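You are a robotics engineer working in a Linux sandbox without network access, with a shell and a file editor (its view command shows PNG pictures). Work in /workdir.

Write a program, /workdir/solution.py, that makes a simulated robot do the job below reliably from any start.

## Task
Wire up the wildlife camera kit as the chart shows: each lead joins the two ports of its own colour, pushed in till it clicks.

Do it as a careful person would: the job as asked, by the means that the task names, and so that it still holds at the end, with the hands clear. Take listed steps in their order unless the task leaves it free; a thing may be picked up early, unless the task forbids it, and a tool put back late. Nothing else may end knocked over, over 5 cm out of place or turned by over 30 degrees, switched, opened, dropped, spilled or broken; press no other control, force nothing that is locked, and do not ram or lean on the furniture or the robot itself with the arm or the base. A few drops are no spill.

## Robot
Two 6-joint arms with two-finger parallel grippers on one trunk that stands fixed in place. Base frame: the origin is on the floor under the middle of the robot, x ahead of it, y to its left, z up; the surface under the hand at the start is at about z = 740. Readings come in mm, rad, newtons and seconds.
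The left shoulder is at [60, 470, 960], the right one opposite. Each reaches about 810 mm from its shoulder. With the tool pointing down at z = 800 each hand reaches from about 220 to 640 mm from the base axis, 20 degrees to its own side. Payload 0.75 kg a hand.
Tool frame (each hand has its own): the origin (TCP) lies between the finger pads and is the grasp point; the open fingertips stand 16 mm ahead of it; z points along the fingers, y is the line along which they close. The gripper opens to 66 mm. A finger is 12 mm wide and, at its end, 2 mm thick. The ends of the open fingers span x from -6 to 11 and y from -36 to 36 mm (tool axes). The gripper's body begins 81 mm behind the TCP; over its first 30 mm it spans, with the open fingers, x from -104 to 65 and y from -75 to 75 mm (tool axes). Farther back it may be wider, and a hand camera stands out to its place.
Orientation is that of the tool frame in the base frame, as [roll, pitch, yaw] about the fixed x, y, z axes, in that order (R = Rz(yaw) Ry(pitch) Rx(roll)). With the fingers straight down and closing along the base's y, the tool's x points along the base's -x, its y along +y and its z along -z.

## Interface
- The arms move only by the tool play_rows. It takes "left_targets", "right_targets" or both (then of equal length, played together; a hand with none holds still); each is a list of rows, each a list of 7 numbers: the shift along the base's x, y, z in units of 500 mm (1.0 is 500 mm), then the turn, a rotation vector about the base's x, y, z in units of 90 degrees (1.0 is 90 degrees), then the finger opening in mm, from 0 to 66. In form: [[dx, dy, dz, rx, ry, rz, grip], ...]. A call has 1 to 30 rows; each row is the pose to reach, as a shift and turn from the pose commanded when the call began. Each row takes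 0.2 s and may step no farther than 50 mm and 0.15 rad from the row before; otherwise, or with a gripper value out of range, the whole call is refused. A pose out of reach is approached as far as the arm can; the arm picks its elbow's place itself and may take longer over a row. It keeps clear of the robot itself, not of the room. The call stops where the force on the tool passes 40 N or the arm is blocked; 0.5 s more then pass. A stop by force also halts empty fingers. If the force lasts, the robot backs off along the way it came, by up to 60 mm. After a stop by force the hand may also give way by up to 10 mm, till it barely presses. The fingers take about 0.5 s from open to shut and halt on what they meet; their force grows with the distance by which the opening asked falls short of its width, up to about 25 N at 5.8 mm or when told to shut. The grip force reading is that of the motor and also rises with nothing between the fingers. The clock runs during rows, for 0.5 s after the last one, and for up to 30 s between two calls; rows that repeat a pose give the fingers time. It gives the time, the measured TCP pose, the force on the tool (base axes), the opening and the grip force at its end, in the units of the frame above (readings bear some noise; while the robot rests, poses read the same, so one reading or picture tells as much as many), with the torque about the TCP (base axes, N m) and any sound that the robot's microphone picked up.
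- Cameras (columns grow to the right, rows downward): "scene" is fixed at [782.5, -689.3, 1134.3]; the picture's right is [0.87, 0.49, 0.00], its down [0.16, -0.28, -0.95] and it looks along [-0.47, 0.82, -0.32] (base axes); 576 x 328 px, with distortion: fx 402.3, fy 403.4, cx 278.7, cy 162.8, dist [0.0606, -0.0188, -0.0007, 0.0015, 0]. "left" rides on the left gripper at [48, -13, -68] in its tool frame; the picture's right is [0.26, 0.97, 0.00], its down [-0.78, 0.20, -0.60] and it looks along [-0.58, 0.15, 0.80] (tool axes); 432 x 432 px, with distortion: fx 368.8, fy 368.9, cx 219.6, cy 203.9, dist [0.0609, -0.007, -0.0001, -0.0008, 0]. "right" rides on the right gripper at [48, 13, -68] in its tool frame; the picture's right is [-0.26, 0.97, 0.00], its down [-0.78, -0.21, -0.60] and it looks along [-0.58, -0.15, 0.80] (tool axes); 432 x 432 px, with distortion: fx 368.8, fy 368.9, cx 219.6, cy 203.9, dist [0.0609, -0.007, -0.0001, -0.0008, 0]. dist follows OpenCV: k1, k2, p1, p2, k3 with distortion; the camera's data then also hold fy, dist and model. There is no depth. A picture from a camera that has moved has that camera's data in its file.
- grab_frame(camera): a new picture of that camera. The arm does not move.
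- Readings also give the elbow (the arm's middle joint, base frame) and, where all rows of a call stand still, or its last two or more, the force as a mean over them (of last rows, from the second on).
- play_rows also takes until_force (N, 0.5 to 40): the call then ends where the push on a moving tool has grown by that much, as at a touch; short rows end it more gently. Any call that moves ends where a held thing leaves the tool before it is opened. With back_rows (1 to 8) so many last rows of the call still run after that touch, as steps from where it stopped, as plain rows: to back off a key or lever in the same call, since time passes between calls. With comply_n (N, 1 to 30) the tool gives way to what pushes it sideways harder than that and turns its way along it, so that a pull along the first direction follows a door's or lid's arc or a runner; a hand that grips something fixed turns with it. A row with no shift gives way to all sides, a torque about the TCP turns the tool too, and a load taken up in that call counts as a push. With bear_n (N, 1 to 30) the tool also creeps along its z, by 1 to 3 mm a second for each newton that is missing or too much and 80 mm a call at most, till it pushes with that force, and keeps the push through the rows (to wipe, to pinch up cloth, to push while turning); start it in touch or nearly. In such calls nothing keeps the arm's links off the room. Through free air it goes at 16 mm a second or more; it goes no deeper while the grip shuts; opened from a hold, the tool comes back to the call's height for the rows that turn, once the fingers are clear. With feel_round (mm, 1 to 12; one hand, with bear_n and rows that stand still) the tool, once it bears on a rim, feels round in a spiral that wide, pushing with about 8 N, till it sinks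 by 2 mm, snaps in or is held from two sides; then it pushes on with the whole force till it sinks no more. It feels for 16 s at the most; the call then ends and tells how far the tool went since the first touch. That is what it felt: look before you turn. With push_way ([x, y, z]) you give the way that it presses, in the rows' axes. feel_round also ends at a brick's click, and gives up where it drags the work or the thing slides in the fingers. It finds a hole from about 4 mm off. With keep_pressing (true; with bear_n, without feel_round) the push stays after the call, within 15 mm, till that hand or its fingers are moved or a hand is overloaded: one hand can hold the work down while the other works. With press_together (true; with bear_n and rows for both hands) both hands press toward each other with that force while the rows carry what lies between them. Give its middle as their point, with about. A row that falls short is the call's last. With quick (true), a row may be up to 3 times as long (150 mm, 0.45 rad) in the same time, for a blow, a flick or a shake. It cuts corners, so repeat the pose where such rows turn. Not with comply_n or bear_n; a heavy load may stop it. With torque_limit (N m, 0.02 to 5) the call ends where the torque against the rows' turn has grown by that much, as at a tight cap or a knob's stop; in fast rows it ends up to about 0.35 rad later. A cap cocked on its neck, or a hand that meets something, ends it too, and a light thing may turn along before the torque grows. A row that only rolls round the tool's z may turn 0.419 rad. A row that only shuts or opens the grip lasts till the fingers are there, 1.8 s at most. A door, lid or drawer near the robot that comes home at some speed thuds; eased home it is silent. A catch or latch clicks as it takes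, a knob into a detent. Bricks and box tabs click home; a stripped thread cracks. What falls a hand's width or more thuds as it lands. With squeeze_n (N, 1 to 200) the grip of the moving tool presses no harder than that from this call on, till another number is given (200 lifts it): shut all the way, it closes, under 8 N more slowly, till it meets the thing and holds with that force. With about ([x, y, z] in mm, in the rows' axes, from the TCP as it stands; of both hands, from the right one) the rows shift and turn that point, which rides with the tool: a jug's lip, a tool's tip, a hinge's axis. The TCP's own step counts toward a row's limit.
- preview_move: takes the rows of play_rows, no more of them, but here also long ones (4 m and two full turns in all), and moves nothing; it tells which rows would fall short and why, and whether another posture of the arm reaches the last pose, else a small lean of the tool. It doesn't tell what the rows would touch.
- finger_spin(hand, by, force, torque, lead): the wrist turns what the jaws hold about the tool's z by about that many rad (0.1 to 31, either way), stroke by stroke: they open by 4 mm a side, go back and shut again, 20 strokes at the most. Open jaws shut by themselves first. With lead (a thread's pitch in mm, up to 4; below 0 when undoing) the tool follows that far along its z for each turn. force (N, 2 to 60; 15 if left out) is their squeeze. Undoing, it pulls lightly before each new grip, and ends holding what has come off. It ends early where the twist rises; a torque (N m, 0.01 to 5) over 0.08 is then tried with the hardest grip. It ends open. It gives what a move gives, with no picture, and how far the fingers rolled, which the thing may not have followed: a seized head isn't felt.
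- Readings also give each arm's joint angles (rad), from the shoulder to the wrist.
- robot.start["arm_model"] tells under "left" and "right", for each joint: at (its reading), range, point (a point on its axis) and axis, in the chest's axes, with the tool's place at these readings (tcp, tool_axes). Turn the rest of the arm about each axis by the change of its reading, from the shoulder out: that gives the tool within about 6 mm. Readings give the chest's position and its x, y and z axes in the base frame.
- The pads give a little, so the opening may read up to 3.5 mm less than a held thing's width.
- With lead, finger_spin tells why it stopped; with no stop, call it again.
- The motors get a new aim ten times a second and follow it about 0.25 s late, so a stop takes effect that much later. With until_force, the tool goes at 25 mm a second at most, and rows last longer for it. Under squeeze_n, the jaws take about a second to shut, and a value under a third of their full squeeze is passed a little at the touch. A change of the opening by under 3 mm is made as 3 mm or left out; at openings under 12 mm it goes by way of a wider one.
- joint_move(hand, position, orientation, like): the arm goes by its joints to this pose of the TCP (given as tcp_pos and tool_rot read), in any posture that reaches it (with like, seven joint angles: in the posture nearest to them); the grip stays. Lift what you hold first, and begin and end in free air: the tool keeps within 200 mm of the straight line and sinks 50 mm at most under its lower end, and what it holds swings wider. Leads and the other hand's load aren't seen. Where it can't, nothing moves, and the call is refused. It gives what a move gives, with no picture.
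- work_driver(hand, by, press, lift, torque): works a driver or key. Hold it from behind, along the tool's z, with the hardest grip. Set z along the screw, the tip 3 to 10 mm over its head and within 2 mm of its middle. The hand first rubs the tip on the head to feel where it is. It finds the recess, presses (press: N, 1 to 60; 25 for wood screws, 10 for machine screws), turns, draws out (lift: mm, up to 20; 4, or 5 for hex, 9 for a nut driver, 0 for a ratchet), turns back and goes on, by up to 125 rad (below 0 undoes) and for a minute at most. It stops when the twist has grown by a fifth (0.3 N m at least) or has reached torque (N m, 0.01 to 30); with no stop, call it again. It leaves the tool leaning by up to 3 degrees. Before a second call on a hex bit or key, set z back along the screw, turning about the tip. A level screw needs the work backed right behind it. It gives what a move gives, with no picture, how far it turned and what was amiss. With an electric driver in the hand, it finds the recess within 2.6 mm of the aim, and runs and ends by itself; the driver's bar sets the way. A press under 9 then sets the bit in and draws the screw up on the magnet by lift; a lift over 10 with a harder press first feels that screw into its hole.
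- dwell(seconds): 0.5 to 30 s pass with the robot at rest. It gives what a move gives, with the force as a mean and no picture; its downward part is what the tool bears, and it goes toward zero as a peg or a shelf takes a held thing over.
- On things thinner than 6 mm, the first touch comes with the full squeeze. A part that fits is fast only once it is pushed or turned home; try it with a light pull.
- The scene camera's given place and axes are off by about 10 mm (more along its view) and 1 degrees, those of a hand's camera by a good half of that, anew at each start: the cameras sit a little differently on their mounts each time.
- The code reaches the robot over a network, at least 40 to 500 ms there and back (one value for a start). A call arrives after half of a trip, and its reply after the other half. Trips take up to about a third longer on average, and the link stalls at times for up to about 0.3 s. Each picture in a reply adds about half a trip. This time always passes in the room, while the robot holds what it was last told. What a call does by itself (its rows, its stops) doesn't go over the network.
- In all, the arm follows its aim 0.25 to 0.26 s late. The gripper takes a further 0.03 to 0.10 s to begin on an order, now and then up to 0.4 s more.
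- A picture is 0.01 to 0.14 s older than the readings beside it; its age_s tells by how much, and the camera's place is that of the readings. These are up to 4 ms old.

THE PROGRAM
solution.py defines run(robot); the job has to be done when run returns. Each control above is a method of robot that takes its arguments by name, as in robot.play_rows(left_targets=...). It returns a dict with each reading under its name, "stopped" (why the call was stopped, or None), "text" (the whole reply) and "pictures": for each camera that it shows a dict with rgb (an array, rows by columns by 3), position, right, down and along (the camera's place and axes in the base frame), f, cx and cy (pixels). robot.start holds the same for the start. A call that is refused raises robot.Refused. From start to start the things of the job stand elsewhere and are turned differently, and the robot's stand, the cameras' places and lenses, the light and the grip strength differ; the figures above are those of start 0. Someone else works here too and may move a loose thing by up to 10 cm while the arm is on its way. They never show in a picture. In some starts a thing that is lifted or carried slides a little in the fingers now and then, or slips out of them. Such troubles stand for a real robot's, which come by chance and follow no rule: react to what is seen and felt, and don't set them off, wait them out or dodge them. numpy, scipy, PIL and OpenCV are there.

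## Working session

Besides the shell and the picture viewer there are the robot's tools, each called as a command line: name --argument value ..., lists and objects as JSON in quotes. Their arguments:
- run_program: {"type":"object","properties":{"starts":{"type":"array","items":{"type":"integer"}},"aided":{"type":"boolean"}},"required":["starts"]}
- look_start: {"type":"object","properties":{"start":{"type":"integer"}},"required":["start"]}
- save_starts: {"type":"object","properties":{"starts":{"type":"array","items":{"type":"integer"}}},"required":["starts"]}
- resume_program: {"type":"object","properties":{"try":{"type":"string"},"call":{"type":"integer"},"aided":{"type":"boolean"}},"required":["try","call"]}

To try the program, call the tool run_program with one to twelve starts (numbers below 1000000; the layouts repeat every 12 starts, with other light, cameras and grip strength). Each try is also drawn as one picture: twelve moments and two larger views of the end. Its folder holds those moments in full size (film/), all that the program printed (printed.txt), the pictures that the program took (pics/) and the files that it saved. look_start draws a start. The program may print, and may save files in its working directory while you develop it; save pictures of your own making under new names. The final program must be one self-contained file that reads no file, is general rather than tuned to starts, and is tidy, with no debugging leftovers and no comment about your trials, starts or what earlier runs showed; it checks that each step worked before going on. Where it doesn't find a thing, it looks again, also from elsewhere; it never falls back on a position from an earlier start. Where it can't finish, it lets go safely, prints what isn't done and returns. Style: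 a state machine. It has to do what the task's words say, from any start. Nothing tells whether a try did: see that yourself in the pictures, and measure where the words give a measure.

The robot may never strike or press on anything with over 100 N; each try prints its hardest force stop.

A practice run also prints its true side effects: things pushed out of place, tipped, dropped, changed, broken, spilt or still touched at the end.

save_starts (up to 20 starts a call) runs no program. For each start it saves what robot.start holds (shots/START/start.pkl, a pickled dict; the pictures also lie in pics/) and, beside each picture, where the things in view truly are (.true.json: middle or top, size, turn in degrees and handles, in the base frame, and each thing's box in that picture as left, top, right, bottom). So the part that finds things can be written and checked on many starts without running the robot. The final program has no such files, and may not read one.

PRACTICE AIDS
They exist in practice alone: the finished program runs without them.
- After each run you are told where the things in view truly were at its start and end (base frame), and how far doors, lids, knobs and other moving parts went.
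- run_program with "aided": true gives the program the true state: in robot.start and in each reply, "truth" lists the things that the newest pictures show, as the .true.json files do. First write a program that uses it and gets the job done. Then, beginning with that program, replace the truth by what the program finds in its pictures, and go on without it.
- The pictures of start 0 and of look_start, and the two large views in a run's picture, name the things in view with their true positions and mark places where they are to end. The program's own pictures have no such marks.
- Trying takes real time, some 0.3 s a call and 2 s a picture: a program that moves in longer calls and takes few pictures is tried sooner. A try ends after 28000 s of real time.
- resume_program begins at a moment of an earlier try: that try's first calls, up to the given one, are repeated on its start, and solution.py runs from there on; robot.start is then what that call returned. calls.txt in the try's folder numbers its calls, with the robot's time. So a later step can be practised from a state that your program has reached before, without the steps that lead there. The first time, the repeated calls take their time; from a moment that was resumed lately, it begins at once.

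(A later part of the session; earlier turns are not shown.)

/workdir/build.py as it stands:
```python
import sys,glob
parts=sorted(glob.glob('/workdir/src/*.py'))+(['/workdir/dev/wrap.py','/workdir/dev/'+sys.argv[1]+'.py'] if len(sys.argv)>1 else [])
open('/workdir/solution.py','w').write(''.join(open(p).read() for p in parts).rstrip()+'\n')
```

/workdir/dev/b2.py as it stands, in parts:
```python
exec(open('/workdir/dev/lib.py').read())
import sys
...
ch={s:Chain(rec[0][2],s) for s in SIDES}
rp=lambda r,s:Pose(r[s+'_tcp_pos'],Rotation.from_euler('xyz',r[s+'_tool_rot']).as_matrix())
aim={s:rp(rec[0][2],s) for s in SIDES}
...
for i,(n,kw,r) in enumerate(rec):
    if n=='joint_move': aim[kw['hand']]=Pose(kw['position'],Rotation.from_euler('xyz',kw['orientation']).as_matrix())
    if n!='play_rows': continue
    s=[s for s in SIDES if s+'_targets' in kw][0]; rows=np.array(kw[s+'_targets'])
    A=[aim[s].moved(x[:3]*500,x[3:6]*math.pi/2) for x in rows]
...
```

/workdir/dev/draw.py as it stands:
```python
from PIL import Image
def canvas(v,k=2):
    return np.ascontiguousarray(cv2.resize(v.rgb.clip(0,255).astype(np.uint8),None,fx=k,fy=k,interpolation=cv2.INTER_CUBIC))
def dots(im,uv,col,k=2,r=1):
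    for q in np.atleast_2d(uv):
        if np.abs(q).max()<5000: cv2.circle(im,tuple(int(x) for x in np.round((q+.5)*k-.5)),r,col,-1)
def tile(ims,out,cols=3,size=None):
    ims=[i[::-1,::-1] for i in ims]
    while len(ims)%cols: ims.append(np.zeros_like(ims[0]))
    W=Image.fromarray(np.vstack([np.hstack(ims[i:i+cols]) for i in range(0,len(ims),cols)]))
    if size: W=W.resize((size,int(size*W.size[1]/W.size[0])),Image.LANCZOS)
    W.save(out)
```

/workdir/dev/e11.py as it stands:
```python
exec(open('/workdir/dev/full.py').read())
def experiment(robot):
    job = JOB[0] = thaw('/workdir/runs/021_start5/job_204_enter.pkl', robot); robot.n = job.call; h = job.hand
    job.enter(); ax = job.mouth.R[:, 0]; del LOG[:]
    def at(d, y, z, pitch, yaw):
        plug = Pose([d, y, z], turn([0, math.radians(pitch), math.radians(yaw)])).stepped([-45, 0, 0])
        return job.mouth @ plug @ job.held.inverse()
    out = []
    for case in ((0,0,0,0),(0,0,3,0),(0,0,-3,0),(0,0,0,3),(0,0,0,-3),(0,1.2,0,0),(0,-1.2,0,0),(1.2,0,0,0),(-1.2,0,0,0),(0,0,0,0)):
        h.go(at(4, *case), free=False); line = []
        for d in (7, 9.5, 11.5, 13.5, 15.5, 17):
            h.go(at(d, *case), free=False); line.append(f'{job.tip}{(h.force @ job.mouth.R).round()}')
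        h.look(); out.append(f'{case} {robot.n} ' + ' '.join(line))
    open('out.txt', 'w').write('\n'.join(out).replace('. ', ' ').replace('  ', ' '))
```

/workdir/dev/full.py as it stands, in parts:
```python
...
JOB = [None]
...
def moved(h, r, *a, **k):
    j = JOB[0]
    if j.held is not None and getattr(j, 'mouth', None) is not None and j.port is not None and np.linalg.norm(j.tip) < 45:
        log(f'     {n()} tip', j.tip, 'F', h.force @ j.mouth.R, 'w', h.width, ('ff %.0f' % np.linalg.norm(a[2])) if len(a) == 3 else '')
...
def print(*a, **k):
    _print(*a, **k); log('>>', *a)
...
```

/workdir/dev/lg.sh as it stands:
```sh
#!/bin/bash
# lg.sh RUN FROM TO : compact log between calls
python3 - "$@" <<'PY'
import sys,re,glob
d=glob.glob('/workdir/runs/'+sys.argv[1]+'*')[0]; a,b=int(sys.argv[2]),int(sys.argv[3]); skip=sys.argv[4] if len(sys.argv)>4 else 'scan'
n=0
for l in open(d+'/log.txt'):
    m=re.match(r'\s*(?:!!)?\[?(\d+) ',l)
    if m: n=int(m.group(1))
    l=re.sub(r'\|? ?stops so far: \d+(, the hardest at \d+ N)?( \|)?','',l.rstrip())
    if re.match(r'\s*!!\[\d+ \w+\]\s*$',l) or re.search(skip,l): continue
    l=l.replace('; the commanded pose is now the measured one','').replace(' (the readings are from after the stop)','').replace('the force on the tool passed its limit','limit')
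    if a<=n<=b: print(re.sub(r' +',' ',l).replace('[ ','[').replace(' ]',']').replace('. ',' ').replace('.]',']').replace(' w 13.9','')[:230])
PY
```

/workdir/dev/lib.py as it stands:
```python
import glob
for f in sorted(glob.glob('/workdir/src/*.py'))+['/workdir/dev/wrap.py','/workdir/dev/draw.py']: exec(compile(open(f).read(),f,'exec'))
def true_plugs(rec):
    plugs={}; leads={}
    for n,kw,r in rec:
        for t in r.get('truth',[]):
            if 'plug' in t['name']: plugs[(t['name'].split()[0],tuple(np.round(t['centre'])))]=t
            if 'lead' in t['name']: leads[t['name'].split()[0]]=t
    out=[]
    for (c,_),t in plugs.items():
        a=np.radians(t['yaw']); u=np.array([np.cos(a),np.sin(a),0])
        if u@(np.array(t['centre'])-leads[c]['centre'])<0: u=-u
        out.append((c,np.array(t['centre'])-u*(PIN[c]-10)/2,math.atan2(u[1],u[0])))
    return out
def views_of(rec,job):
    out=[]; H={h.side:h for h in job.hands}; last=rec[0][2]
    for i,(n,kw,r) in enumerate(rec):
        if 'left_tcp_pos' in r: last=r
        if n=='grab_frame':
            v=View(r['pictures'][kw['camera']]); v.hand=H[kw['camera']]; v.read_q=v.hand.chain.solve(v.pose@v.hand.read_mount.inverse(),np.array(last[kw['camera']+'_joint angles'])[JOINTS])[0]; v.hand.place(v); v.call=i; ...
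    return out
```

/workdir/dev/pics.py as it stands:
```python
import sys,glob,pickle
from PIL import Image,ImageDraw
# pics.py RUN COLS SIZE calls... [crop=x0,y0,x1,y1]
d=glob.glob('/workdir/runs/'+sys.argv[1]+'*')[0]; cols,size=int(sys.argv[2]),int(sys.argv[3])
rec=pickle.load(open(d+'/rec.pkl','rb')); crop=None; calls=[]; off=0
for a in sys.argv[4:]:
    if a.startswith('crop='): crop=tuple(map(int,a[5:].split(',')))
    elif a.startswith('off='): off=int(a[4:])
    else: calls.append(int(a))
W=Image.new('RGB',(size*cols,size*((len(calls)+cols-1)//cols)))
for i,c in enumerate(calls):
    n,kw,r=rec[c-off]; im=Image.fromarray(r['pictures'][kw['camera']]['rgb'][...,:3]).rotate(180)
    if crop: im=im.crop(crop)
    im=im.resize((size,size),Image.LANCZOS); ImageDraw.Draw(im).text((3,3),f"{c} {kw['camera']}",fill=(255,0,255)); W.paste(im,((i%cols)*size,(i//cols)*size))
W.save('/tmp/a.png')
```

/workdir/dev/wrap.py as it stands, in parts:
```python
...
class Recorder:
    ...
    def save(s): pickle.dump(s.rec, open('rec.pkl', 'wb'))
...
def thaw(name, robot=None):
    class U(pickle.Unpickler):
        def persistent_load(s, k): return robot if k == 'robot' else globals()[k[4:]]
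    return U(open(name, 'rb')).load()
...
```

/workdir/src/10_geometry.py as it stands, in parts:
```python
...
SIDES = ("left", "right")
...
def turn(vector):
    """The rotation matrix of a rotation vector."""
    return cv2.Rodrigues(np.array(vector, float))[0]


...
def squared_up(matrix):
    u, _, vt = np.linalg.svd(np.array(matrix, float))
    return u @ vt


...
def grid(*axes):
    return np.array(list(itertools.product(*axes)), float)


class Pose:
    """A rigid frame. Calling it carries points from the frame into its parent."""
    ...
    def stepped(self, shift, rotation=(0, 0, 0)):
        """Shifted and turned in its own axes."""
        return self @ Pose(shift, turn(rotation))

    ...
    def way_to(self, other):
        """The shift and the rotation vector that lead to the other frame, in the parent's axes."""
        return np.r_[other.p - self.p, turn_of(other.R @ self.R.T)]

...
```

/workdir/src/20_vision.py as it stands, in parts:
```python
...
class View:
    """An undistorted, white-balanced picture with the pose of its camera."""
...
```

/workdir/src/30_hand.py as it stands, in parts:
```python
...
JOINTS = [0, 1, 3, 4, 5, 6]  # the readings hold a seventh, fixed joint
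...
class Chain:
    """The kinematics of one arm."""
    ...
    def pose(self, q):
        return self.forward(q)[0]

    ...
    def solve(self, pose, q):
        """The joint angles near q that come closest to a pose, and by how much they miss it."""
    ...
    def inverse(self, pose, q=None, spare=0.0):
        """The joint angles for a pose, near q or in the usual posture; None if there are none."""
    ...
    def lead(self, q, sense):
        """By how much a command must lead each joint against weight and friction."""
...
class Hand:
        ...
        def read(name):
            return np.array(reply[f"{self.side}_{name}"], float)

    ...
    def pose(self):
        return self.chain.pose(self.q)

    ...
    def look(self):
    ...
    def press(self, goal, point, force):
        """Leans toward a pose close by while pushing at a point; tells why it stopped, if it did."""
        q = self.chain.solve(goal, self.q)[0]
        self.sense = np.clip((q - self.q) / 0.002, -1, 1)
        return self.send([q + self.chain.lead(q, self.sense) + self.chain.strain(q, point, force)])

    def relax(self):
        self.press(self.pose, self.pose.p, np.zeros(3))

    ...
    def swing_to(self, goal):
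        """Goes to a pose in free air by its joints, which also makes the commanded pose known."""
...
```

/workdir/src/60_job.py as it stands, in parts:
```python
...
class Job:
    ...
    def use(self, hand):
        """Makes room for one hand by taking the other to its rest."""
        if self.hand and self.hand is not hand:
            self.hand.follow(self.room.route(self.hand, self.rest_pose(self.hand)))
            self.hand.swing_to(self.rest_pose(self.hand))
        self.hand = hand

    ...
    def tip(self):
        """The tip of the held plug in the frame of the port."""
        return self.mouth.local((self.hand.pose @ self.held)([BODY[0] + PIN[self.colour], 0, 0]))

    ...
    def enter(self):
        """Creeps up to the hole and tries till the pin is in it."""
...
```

```bash
cd /workdir && cat > dev/b3.py <<'EOF'
import pickle
for run,off,calls in (('021_start5',0,(204,207,234,240,242,260,268,270,297,299,315,344,371,576,578,606)),('022_start5',204,(221,229,237,245,253,261,269,277,285,293))):
    rec=pickle.load(open(f'/workdir/runs/{run}/rec.pkl','rb'))
    for c in calls:
        print(c,[(t['centre'],t['tilt'],t.get('foot_top_z')) for t in rec[c-off][2].get('truth',[]) if t['name']=='red plug' and t['centre'][1]>60])
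EOF
python3 dev/b3.py; dev/lg.sh 021 232 242 scan;  dev/lg.sh 021 261 270 scan; python3 dev/pics.py 022 5 320 221 229 237 245 253 261 269 277 285 293 off=204 crop=140,130,310,300
```

```text
204 [([419.0, 121.0, 775.0], 89, [766.0, 783.0])]
207 [([440.0, 122.0, 778.0], 89, [769.0, 786.0])]
234 [([458.0, 124.0, 776.0], 89, [768.0, 784.0])]
240 [([458.0, 124.0, 776.0], 89, [768.0, 784.0])]
242 [([458.0, 124.0, 776.0], 90, [768.0, 784.0])]
260 [([463.0, 124.0, 776.0], 90, [767.0, 785.0])]
268 [([463.0, 124.0, 776.0], 90, [767.0, 785.0])]
270 [([463.0, 125.0, 776.0], 91, [767.0, 784.0])]
297 [([463.0, 124.0, 776.0], 90, [768.0, 785.0])]
299 [([463.0, 124.0, 776.0], 90, [767.0, 784.0])]
315 [([464.0, 124.0, 776.0], 90, [767.0, 784.0])]
344 [([465.0, 124.0, 776.0], 90, [767.0, 784.0])]
371 [([465.0, 124.0, 776.0], 90, [768.0, 785.0])]
576 [([465.0, 124.0, 776.0], 90, [768.0, 785.0])]
578 [([465.0, 124.0, 776.0], 90, [768.0, 784.0])]
606 [([475.0, 125.0, 776.0], 90, [768.0, 785.0])]
221 [([455.0, 124.0, 777.0], 88, [768.0, 786.0])]
229 [([454.0, 125.0, 778.0], 86, [768.0, 788.0])]
237 [([445.0, 117.0, 771.0], 92, [762.0, 780.0])]
245 [([455.0, 123.0, 776.0], 89, [768.0, 784.0])]
253 [([447.0, 124.0, 775.0], 91, [766.0, 783.0])]
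261 [([454.0, 125.0, 776.0], 90, [769.0, 784.0])]
269 [([457.0, 125.0, 776.0], 90, [768.0, 784.0])]
277 [([455.0, 125.0, 776.0], 90, [768.0, 784.0])]
285 [([456.0, 124.0, 776.0], 90, [768.0, 784.0])]
293 [([457.0, 125.0, 776.0], 90, [768.0, 784.0])]
 232 released [-29.9 0 0]r[0 0 0] False
[232 304s] choose red left
 pick red left [448.5 127 776.1]h0 grip [-8.3 -0 14]r[0 160 0] port [478.4 127.1 776.1] cost 0.3
[232 304s] regrip red left
 234 track [-3.2 -1.5 1.2]r[-2.7 0.1 1.9] sh 0.88 n 37 rms 0.25
 236 track [-0.4 -0 -0.1]r[0.3 0.2 0] sh 0.84 n 37 rms 0.17
 238 track [-0.5 0 0.4]r[0.5 -0.3 -0.1] sh 0.78 n 36 rms 0.20
 240 track [-1.1 -0.5 1.9]r[3.6 -3.5 -0.5] sh 0.76 n 35 rms 0.42
 241 grasped [0.1 0 17.1]r[0 -163 0] wanted [-3 0 16]r[0 -160 0]
 242 track [0.7 -0.4 -1.5]r[0.8 0.1 -0.2] sh 1.00 n 22 rms 0.49
 242 hold [-0.2 -0.4 18.8]r[0.5 -162.9 1]
 242 sight True [-0.6 -0 -0.6] tip [11.6 -0.8 4.7]
[242 311s] push red left
 262 track [-0.5 -0.6 1]r[2.1 -0.6 0.6] sh 0.88 n 38 rms 0.17
 264 track [-0.4 -0.3 -0.4]r[0.3 -0.8 0.3] sh 0.80 n 36 rms 0.27
 266 track [-0.6 -1 2.8]r[4.3 -6.4 -0.3] sh 0.72 n 33 rms 0.32
 268 track [-1 0.1 -1.6]r[-1.2 2.2 -0.8] sh 0.72 n 34 rms 0.34
 269 grasped [-3.4 0 18.3]r[0 -158 0] wanted [-3 0 16]r[0 -160 0]
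 270 track [0.7 -0.4 -0.7]r[0.3 0.1 -0.1] sh 1.00 n 18 rms 0.36
 270 hold [-3.8 -0.4 19.2]r[0.2 -157.9 0.4]
 270 sight True [-0.4 -0.2 -0.6] tip [16 0.5 5.3]
[270 338s] push red left
```

View /tmp/a.png

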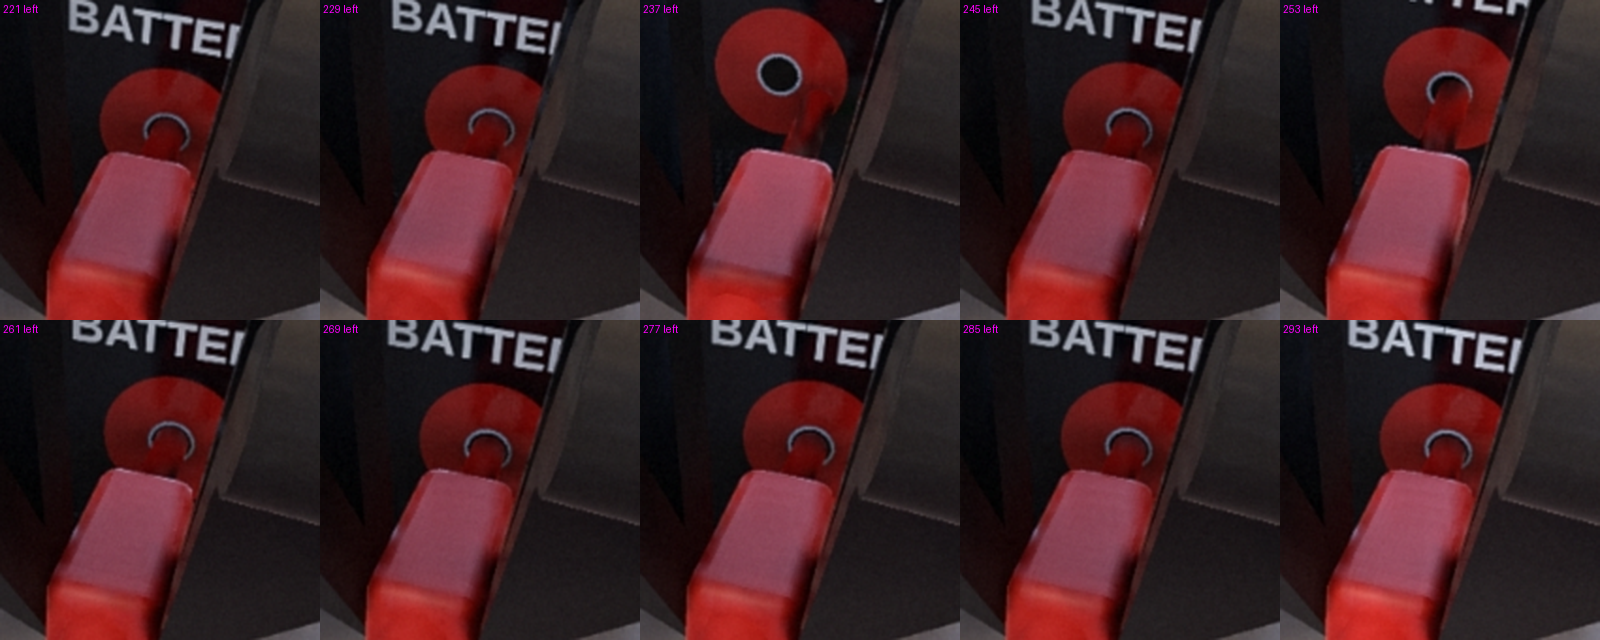

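```bash
cd /workdir
cat > dev/e12.py <<'EOF'
exec(open('/workdir/dev/full.py').read())
def experiment(robot):
    job = JOB[0] = thaw('/workdir/runs/021_start5/job_204_enter.pkl', robot); robot.n = job.call; h = job.hand; R = job.hands[1]
    old = h.aim; h.swing_to(h.pose); h.trims[:] = 0
    out = [f'aim offset {old.way_to(h.aim)} now {job.tip}']
    job.enter(); ax = job.mouth.R[:, 0]; mouth0 = job.mouth
    def at(d, y, z, pitch, yaw):
        plug = Pose([d, y, z], turn([0, math.radians(pitch), math.radians(yaw)])).stepped([-45, 0, 0])
        return job.mouth @ plug @ job.held.inverse()
    def truth():
        h.look(); return [(t['centre'], t['tilt']) for t in robot.truth if t['name'] == 'red plug' and t['centre'][1] > 60]
    def step(f, pitch, yaw, line):
        d, y, z = job.tip
        h.press(at(d + (4 if f < 6 else 2), y / 2, z / 2, pitch, yaw), job.mouth.p, f * ax); line.append(f'{f}:{job.tip[0]:.1f}')
    for pitch, yaw in ((0, 0), (-2, 0), (-4, 0), (2, 0), (-2, 2), (-2, -2)):
        line = []
        for k in range(5):
            if job.tip[0] > 9: h.press(at(7, 0, 0, pitch, yaw), job.mouth.p, -2.0 * k * ax)
        h.relax(); line.append(f'from {job.tip}')
        for f in (2, 2, 4.5, 7, 9.5, 12):
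            if job.tip[0] < 16.5: step(f, pitch, yaw, line)
        line.append(f'{job.tip} {truth()}')
        out.append(f'{pitch, yaw} {robot.n} ' + ' '.join(line))
    open('out.txt', 'w').write('\n'.join(out).replace('. ', ' ').replace('  ', ' '))
EOF
python3 build.py e12
```

```text
(no output)
```

resume_program --try "021_start5" --call 204 --aided true

```text
start 5: the program ran to its end; ended at 331 s after 63 calls; force stops 0; side effects: wild red lead a is still touched; picture: runs/023_start5/film.png
truly, at the start (base frame, mm): blue lead middle [260.0, -36.0, 744.0]; blue plug middle [260.0, 121.0, 747.0], turned -93.0 degrees; blue plug middle [260.0, -193.0, 747.0], turned -90.0 degrees; yellow lead middle [305.0, 30.0, 743.0]; yellow plug middle [269.0, 242.0, 747.0], turned -87.0 degrees; yellow plug middle [340.0, -182.0, 747.0], turned -80.0 degrees; red lead middle [377.0, -50.0, 744.0]; red plug middle [377.0, 115.0, 747.0], turned -89.0 degrees; red plug middle [377.0, -215.0, 747.0], turned -94.0 degrees; green lead middle [429.0, -28.0, 743.0]; green plug middle [415.0, 178.0, 747.0], turned -93.0 degrees; green plug middle [443.0, -235.0, 747.0], turned -90.0 degrees
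truly, at the end (base frame, mm): blue lead middle [260.0, -36.0, 744.0]; blue plug middle [260.0, 121.0, 747.0], turned -93.0 degrees; blue plug middle [260.0, -193.0, 747.0], turned -90.0 degrees; yellow lead middle [305.0, 30.0, 743.0]; yellow plug middle [269.0, 242.0, 747.0], turned -87.0 degrees; yellow plug middle [340.0, -182.0, 747.0], turned -121.0 degrees; red lead middle [418.0, 13.0, 772.0]; red plug middle [462.0, 125.0, 776.0], turned 4.0 degrees; red plug middle [475.0, -27.0, 776.0], turned 37.0 degrees; green lead middle [420.0, -191.0, 774.0]; green plug middle [467.0, -119.0, 776.0], turned -48.0 degrees; green plug middle [467.0, -355.0, 776.0], turned 90.0 degrees; wiring chart middle [768.0, -64.0, 873.0], turned -103.0 degrees
calls 267 sim 331 real 103 s cpu 1
```

```bash
cd /workdir && cat runs/023_start5/out.txt; echo; dev/lg.sh 023 204 216
```

```text
aim offset [ -7.7 -3.6 -13.7  0  0  0 ] now [-27.5 -4.4 -4.3]
(0, 0) 223 from [ 5.3 -0.4 0.2] 2:10.0 2:11.3 4.5:12.2 7:12.3 9.5:12.9 12:13.4 [13.4 0.5 -1.1] [([456.0, 124.0, 777.0], 88)]
(-2, 0) 230 from [ 7.2 -0.1 -0.6] 2:10.0 2:12.3 4.5:15.8 7:17.0 [17  0.5 -0.6] [([460.0, 124.0, 776.0], 90)]
(-4, 0) 240 from [5.3 0 0 ] 2:9.7 2:11.8 4.5:12.7 7:13.2 9.5:13.4 12:18.5 [18.5 0.7 -0.1] [([462.0, 125.0, 775.0], 92)]
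(2, 0) 247 from [17.3 1.1 -0.3] [17.3 1.1 -0.3] [([462.0, 125.0, 777.0], 88)]
(-2, 2) 257 from [5.8 0.9 0 ] 2:9.1 2:10.1 4.5:11.3 7:11.5 9.5:12.3 12:14.8 [14.8 1.1 -0.2] [([459.0, 124.0, 775.0], 91)]
(-2, -2) 267 from [ 4.2 -0.6 0.3] 2:9.0 2:11.5 4.5:14.2 7:15.6 9.5:17.3 [17.3 0.5 0.4] [([462.0, 125.0, 776.0], 91)]
[205 275s] enter red left
 206 tip [-7.7 -4 -0.2] F [-4.4 3.6 1.6] w 14.1
 207 tip [-6.2 -3.7 0.6] F [3.1 -7.2 -3.4] w 14.1
 208 sight True [-1.3 -0.1 0] tip [-6.7 -3.9 0.2]
 209 tip [-3.2 -2.7 0.7] F [-2.9 -0.2 1.4] w 14.1
 210 tip [-1.9 -3.2 0.1] F [-4.3 2.5 0.8] w 14.1
 211 tip [0.3 -1.3 -0.1] F [-4.5 2.5 1.1] w 14.1
 212 tip [2.4 -1.6 0.2] F [-4.4 2.6 0.6] w 14.1
 213 tip [3.5 -0.9 -0.1] F [-8.2 5.5 1.3] w 14.1 ff 3
 214 tip [9 0.6 1.3] F [-5.3 0.4 -1.8] w 14.1 ff 6
 215 tip [6.1 -0.7 0.2] F [3 -2.8 -4.3] ff 0
 216 tip [5.3 -0.4 0.2] F [-2.5 3.1 -2.6] ff 0
```

```bash
cd /workdir && cat > dev/b4.py <<'EOF'
exec(open('/workdir/dev/lib.py').read())
import sys,re
import matplotlib; matplotlib.use('Agg'); import matplotlib.pyplot as plt
rec=pickle.load(open(sys.argv[1]+'/rec.pkl','rb'))
ch={s:Chain(rec[0][2],s) for s in SIDES}
rp=lambda r,s:Pose(r[s+'_tcp_pos'],Rotation.from_euler('xyz',r[s+'_tool_rot']).as_matrix())
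aim={s:rp(rec[0][2],s) for s in SIDES}; lastq={s:np.array(rec[0][2][s+'_joint angles'])[JOINTS] for s in SIDES}
D=[]
for i,(n,kw,r) in enumerate(rec):
    if n=='joint_move': aim[kw['hand']]=Pose(kw['position'],Rotation.from_euler('xyz',kw['orientation']).as_matrix()); lastq[kw['hand']]=np.array(r[kw['hand']+'_joint angles'])[JOINTS]
    if n!='play_rows': continue
    s=[s for s in SIDES if s+'_targets' in kw][0]; rows=np.array(kw[s+'_targets'])
    A=[aim[s].moved(x[:3]*500,x[3:6]*math.pi/2) for x in rows]
    now=rp(r,s); q=ch[s].solve(now,np.array(r[s+'_joint angles'])[JOINTS])[0]; qc=ch[s].solve(A[-1],q)[0]
    dq=q-lastq[s]
    if len(A)>3: dq=qc-ch[s].solve(A[-4],qc)[0]
    if not r['stopped']: D.append((i,s=='left',len(A),*(qc-q-ch[s].lead(q,np.zeros(6)))*1e3,*dq*1e3,*(ch[s].lead(q,np.ones(6))-ch[s].lead(q,np.zeros(6)))*1e3))
    aim[s]=now if r['stopped'] else A[-1]; lastq[s]=q
D=np.array(D); np.save('/tmp/D.npy',D)
f,ax=plt.subplots(5,1,figsize=(15,11))
for j in range(5):
    for L,m in ((1,'o'),(0,'^')):
        for sg,c in ((1,'r'),(-1,'b')):
            k=(D[:,1]==L)&(D[:,9+j]*sg>1.5)
            ax[j].scatter(D[k,0],D[k,3+j]-sg*D[k,15+j],c=c,marker=m,s=np.where(D[k,2]>3,60,12))
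    ax[j].set_ylim(-18,18); ax[j].grid(); ax[j].set_ylabel('j%d'%(j+1))
plt.tight_layout(); plt.savefig('/tmp/a.png',dpi=90)
EOF
python3 dev/b4.py runs/021_start5
```

```text
Traceback (most recent call last):
  File "/workdir/dev/b4.py", line 3, in <module>
    import matplotlib; matplotlib.use('Agg'); import matplotlib.pyplot as plt
    ^^^^^^^^^^^^^^^^^
ModuleNotFoundError: No module named 'matplotlib'
```

View /tmp/a.png

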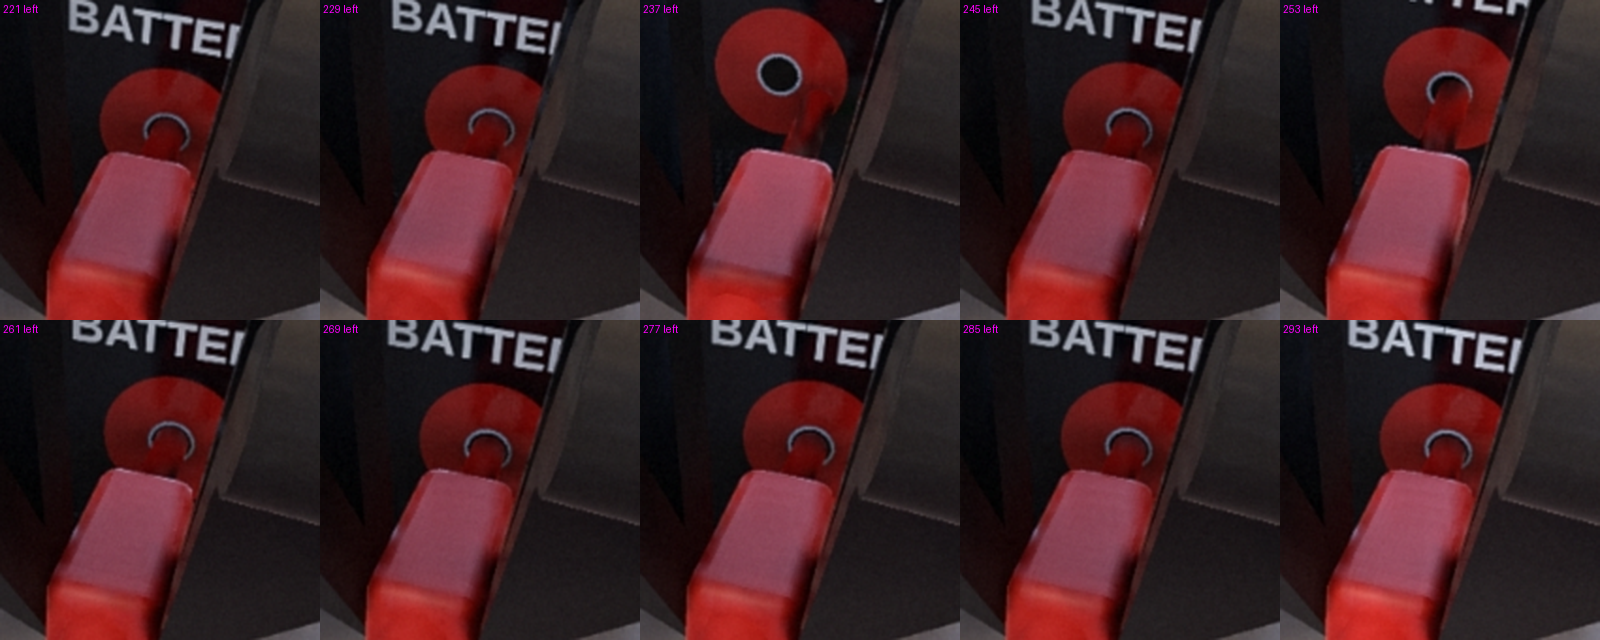

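```bash
cd /workdir && python3 - <<'EOF'
s=open('dev/b4.py').read()
s=s.replace("import matplotlib; matplotlib.use('Agg'); import matplotlib.pyplot as plt\n","")
s=s[:s.index("f,ax=plt")]+'''
W=1400; im=np.full((5*150,W,3),255,np.uint8); N=D[:,0].max()
for j in range(5):
    y0=150*j+75
    for v in (-10,-5,0,5,10): cv2.line(im,(0,y0-v*5),(W,y0-v*5),(0,0,0) if v==0 else (215,215,215),1)
    for d in D:
        if abs(d[9+j])>1.5:
            sg=np.sign(d[9+j]); e=d[3+j]-sg*d[15+j]
            if abs(e)<14.5: cv2.circle(im,(int(d[0]/N*(W-10)),int(y0-e*5)),4 if d[2]>3 else 2,(0,0,220) if sg>0 else (220,60,0),-1 if d[1] else 1)
cv2.imwrite('/tmp/a.png',im)
'''
open('dev/b4.py','w').write(s)
EOF
python3 dev/b4.py runs/021_start5
```

```text
(no output)
```

View /tmp/a.png

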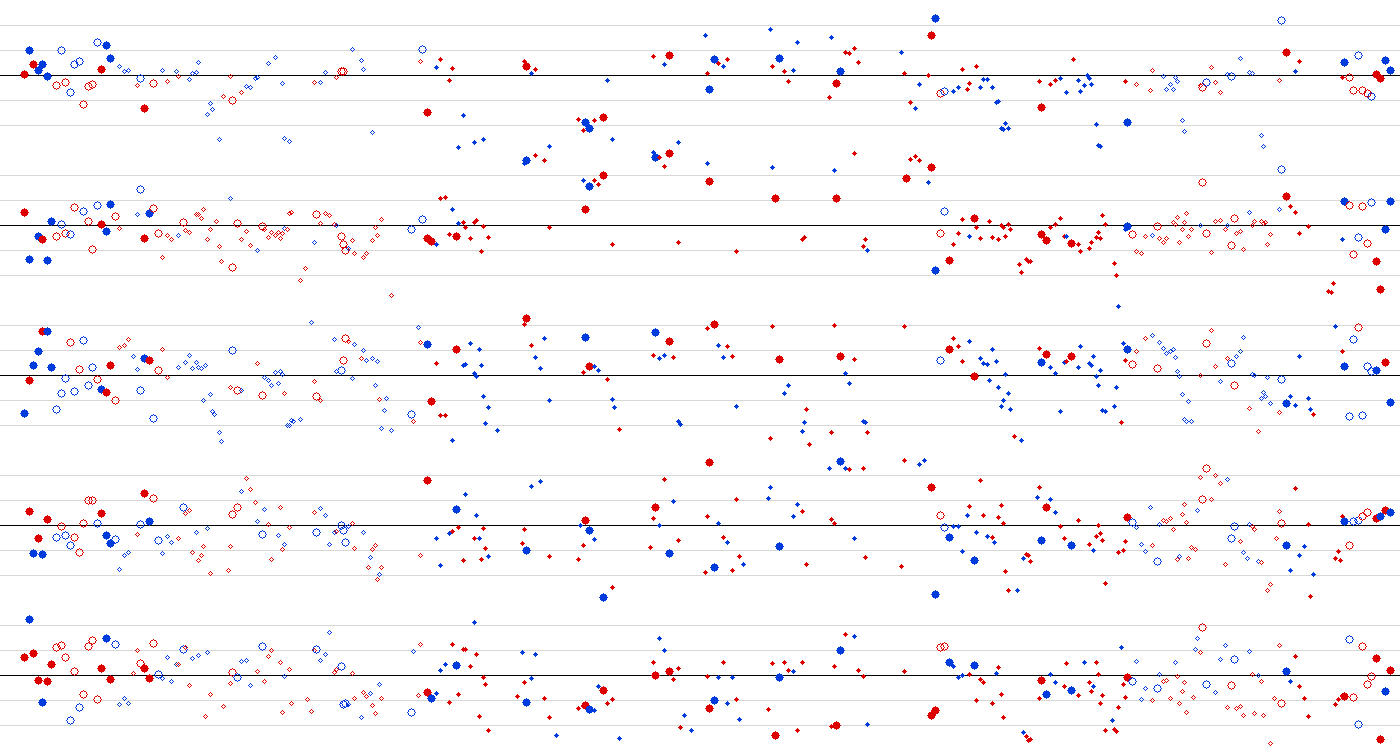

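```bash
cd /workdir && python3 - <<'EOF'
import numpy as np
np.set_printoptions(suppress=True,precision=0,linewidth=200)
D=np.load('/tmp/D.npy')
def seg(a,b,L):
    k=(D[:,0]>=a)&(D[:,0]<=b)&(D[:,1]==L); out=[]
    for j in range(6):
        m=k&(np.abs(D[:,9+j])>1.5); e=D[m,3+j]-np.sign(D[m,9+j])*D[m,15+j]
        out.append(np.median(e) if len(e) else np.nan)
    return np.array(out)
for a,b,L in ((140,161,0),(185,188,0),(189,211,1),(231,240,1),(257,268,1),(288,297,1),(312,323,1),(341,352,1),(368,379,1),(399,411,1),(420,440,1)): print(a,b,L,seg(a,b,L))
# spread of residuals in short and long free moves
for name,k in (('long',D[:,2]>3),('short',D[:,2]<=3)):
    k=k&((D[:,0]<125)|(D[:,0]>415))&(np.abs(D[:,3])<14)
    for L in (0,1):
        row=[]
        for j in range(6):
            for sg in (1,-1):
                m=k&(D[:,1]==L)&(D[:,9+j]*sg>1.5); e=D[m,3+j]-sg*D[m,15+j]; row.append('%+.1f~%.1f'%(np.median(e),1.48*np.median(np.abs(e-np.median(e)))) if len(e)>2 else '-')
        print(name,L,' | '.join(' '.join(row[2*j:2*j+2]) for j in range(6)))
EOF
dev/lg.sh 021 400 411 track; python3 - <<'EOF'
import pickle
rec=pickle.load(open('/workdir/runs/021_start5/rec.pkl','rb'))
print([ (i,rec[i][0]) for i in range(400,424)])
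print(rec[181][2]['text'].split('\n')[-1]); print(rec[176][2]['text'].split('\n')[-1])
EOF
```

```text
140 161 0 [ 1. -2.  3. -1.  0. -1.]
185 188 0 [  4.  16.   9. -14.  -4.  -3.]
189 211 1 [-7. -0.  1. -1.  2. -6.]
231 240 1 [ 1. 14.  6. -1. -1.  7.]
257 268 1 [-10.   8.   2.  -3.  -6.   2.]
288 297 1 [ 4. 13.  4.  1.  2.  3.]
312 323 1 [ 2. 16.  8. -2. -5.  3.]
341 352 1 [ 1. 18.  1. 11.  1. -5.]
368 379 1 [ 4. 15.  3. 11.  5.  3.]
399 411 1 [ -1.  13.  28.  14. -48. -10.]
420 440 1 [-2. -2.  3. -1. -0. -0.]
long 0 -2.5~1.2 +0.9~5.2 | -0.3~2.9 +2.8~3.8 | +1.0~5.2 -1.0~4.8 | +2.0~3.8 -1.2~2.4 | +2.9~4.7 -0.4~8.1 | -1.0~4.0 -0.8~5.8
long 1 +0.1~2.1 +2.3~2.1 | -2.7~5.0 -0.9~7.5 | +2.6~3.6 +2.0~4.6 | +2.3~1.6 -3.4~2.6 | -0.5~2.6 +0.6~5.7 | +1.3~2.9 -0.7~2.8
short 0 -1.7~2.0 -0.5~2.2 | -1.5~2.2 -0.1~3.3 | +3.3~5.1 +1.3~3.8 | -1.0~6.6 -2.2~5.0 | -1.6~5.4 +2.5~3.8 | -2.3~3.9 +1.2~7.5
short 1 -1.1~1.1 -2.5~2.6 | -1.7~2.6 -2.3~0.5 | +3.8~1.9 +1.9~4.5 | -2.4~5.8 -1.8~4.3 | -4.0~3.0 +0.0~2.0 | +0.8~2.6 -1.4~6.7
 400 released [-25.4 0 0]r[-7.7 0 0] False
[400 470s] choose red left
 pick yellow left [268.9 233.2 747.7]h100 grip [-8.3 -0 14]r[0 160 0] port [478.1 252.6 775.8] cost 0.3
[400 470s] take_up yellow left
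>> Setback in take_up: the fingers did not get round the yellow plug
[408 480s] recover yellow left
[408 480s] free_hand yellow left
[411 483s] choose yellow left
[(400, 'play_rows'), (401, 'play_rows'), (402, 'grab_frame'), (403, 'play_rows'), (404, 'grab_frame'), (405, 'play_rows'), (406, 'grab_frame'), (407, 'play_rows'), (408, 'grab_frame'), (409, 'play_rows'), (410, 'play_rows'), (411, 'play_rows'), (412, 'play_rows'), (413, 'grab_frame'), (414, 'play_rows'), (415, 'joint_move'), (416, 'play_rows'), (417, 'grab_frame'), (418, 'play_rows'), (419, 'joint_move'), (420, 'play_rows'), (421, 'grab_frame'), (422, 'play_rows'), (423, 'grab_frame')]
stopped in row 3 (right hand): the force on the tool passed its limit at 40 N (the readings are from after the stop); the commanded pose is now the measured one
stopped in row 2 (right hand): the arm was blocked; the commanded pose is now the measured one
```

```bash
cd /workdir && cat > dev/b5.py <<'EOF'
exec(open('/workdir/dev/lib.py').read())
np.set_printoptions(precision=2)
rec=pickle.load(open('runs/021_start5/rec.pkl','rb'))
ch={s:Chain(rec[0][2],s) for s in SIDES}
rp=lambda r,s:Pose(r[s+'_tcp_pos'],Rotation.from_euler('xyz',r[s+'_tool_rot']).as_matrix())
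for s in SIDES:
    E=[];Q=[];C=[]
    mount=rp(rec[0][2],s).inverse()@View(rec[0][2]['pictures'][s]).pose
    for i,(n,kw,r) in enumerate(rec):
        if n=='play_rows' and s+'_targets' in kw:
            j=np.array(r[s+'_joint angles'])[JOINTS]; E.append(ch[s].pose(j).way_to(rp(r,s))*[1,1,1,1e3,1e3,1e3]); Q.append((ch[s].solve(rp(r,s),j)[0]-j)*1e3)
            if i+1<len(rec) and rec[i+1][0]=='grab_frame' and rec[i+1][1]['camera']==s:
                p=rec[i+1][2]['pictures'][s]; v=Pose(p['position'],squared_up(np.column_stack([p[k] for k in ('right','down','along')])))
                C.append(np.r_[rp(r,s).way_to(v@mount.inverse()),ch[s].pose(j).way_to(v@mount.inverse())]*np.tile([1,1,1,1e3,1e3,1e3],2))
    print(s,'fk-vs-tcp mean',np.mean(E,0),'sd',np.std(E,0)); print('  q',np.mean(Q,0),np.std(Q,0)); print('  cam',np.median(C,0),np.std(C,0))
EOF
python3 dev/b5.py; dev/lg.sh 021 48 58 xx | head -3; python3 - <<'EOF'
import pickle,numpy as np
rec=pickle.load(open('/workdir/runs/021_start5/rec.pkl','rb'))
for i in list(range(51,58,2))+list(range(84,91)): 
    r=rec[i][2]
    if 'right_tcp_pos' in r: print(i,r['right_tcp_pos'],r['right_tool_rot'],r['right_joint angles'],len(rec[i][1]['right_targets']))
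EOF
```

```text
left fk-vs-tcp mean [0.08 0.07 0.01 0.03 0.01 0.11] sd [0.29 0.32 0.36 0.94 1.01 1.09]
  q [-0.22  0.05 -0.11  0.01  0.09 -0.11] [0.72 0.75 1.02 1.47 1.16 1.76]
  cam [-0.41  0.08 -0.07 -0.3   0.86  0.18 -0.34  0.18 -0.06 -0.32  0.98  0.27] [0.23 0.24 0.21 0.82 0.95 0.67 0.33 0.42 0.35 0.94 1.16 0.94]
right fk-vs-tcp mean [ 0.07  0.05  0.06  0.28 -0.11  0.02] sd [0.29 0.28 0.33 1.   0.96 1.07]
  q [-0.07  0.   -0.26  0.2  -0.03 -0.25] [0.67 0.78 1.15 1.37 1.29 1.44]
  cam [ 1.15  0.19 -0.6  -0.44  0.3   0.37  1.04  0.23 -0.49 -0.17  0.11  0.56] [0.77 0.96 0.41 1.96 1.26 0.93 0.8  1.05 0.48 1.87 1.39 0.99]
 48 scan [353.1 269.5 740] left {'y': 2, 'r': 2, 'b': 2, 'g': 2}
 plugs {'yellow': ['[268.5 233.2 749]h99', '[339.4 -173.3 747.8]h-80'], 'red': ['[375.7 105.9 747.8]h91', '[377.8 -206.2 747.3]h-89'], 'blue': ['[258.6 119.6 747]h90', '[258.8 -192.4 747.3]h-91'], 'green': ['[413.5 177.2 748.1]h94
[48 67s] choose left
51 [426.9, -206.3, 796.7] [2.897, 0.466, 1.492] [0.827, 0.709, 0.0, 1.503, -0.515, 1.199, 2.674] 18
53 [432.6, -213.2, 773.6] [2.887, 0.464, 1.482] [0.81, 0.752, 0.0, 1.511, -0.538, 1.145, 2.702] 3
55 [435.9, -217.6, 767.9] [2.848, 0.45, 1.452] [0.806, 0.752, 0.0, 1.539, -0.569, 1.101, 2.754] 2
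57 [437.8, -220.6, 764.4] [2.847, 0.452, 1.478] [0.801, 0.752, 0.0, 1.557, -0.588, 1.077, 2.744] 2
84 [428.0, -356.0, 785.7] [-2.867, 0.478, -3.044] [0.525, 0.382, 0.0, 2.234, -1.178, 0.483, 1.552] 2
85 [428.5, -356.2, 785.4] [-2.87, 0.471, -3.038] [0.52, 0.382, 0.0, 2.232, -1.168, 0.478, 1.532] 2
87 [430.7, -356.6, 785.5] [-2.868, 0.473, -3.037] [0.517, 0.386, 0.0, 2.227, -1.168, 0.476, 1.525] 2
88 [431.8, -357.1, 784.7] [-2.87, 0.471, -3.038] [0.513, 0.391, 0.0, 2.222, -1.166, 0.476, 1.524] 2
89 [434.0, -356.0, 784.5] [-2.871, 0.473, -3.04] [0.511, 0.393, 0.0, 2.213, -1.161, 0.475, 1.517] 2
90 [434.2, -356.0, 783.9] [-2.875, 0.473, -3.049] [0.511, 0.396, 0.0, 2.211, -1.155, 0.476, 1.52] 2
```

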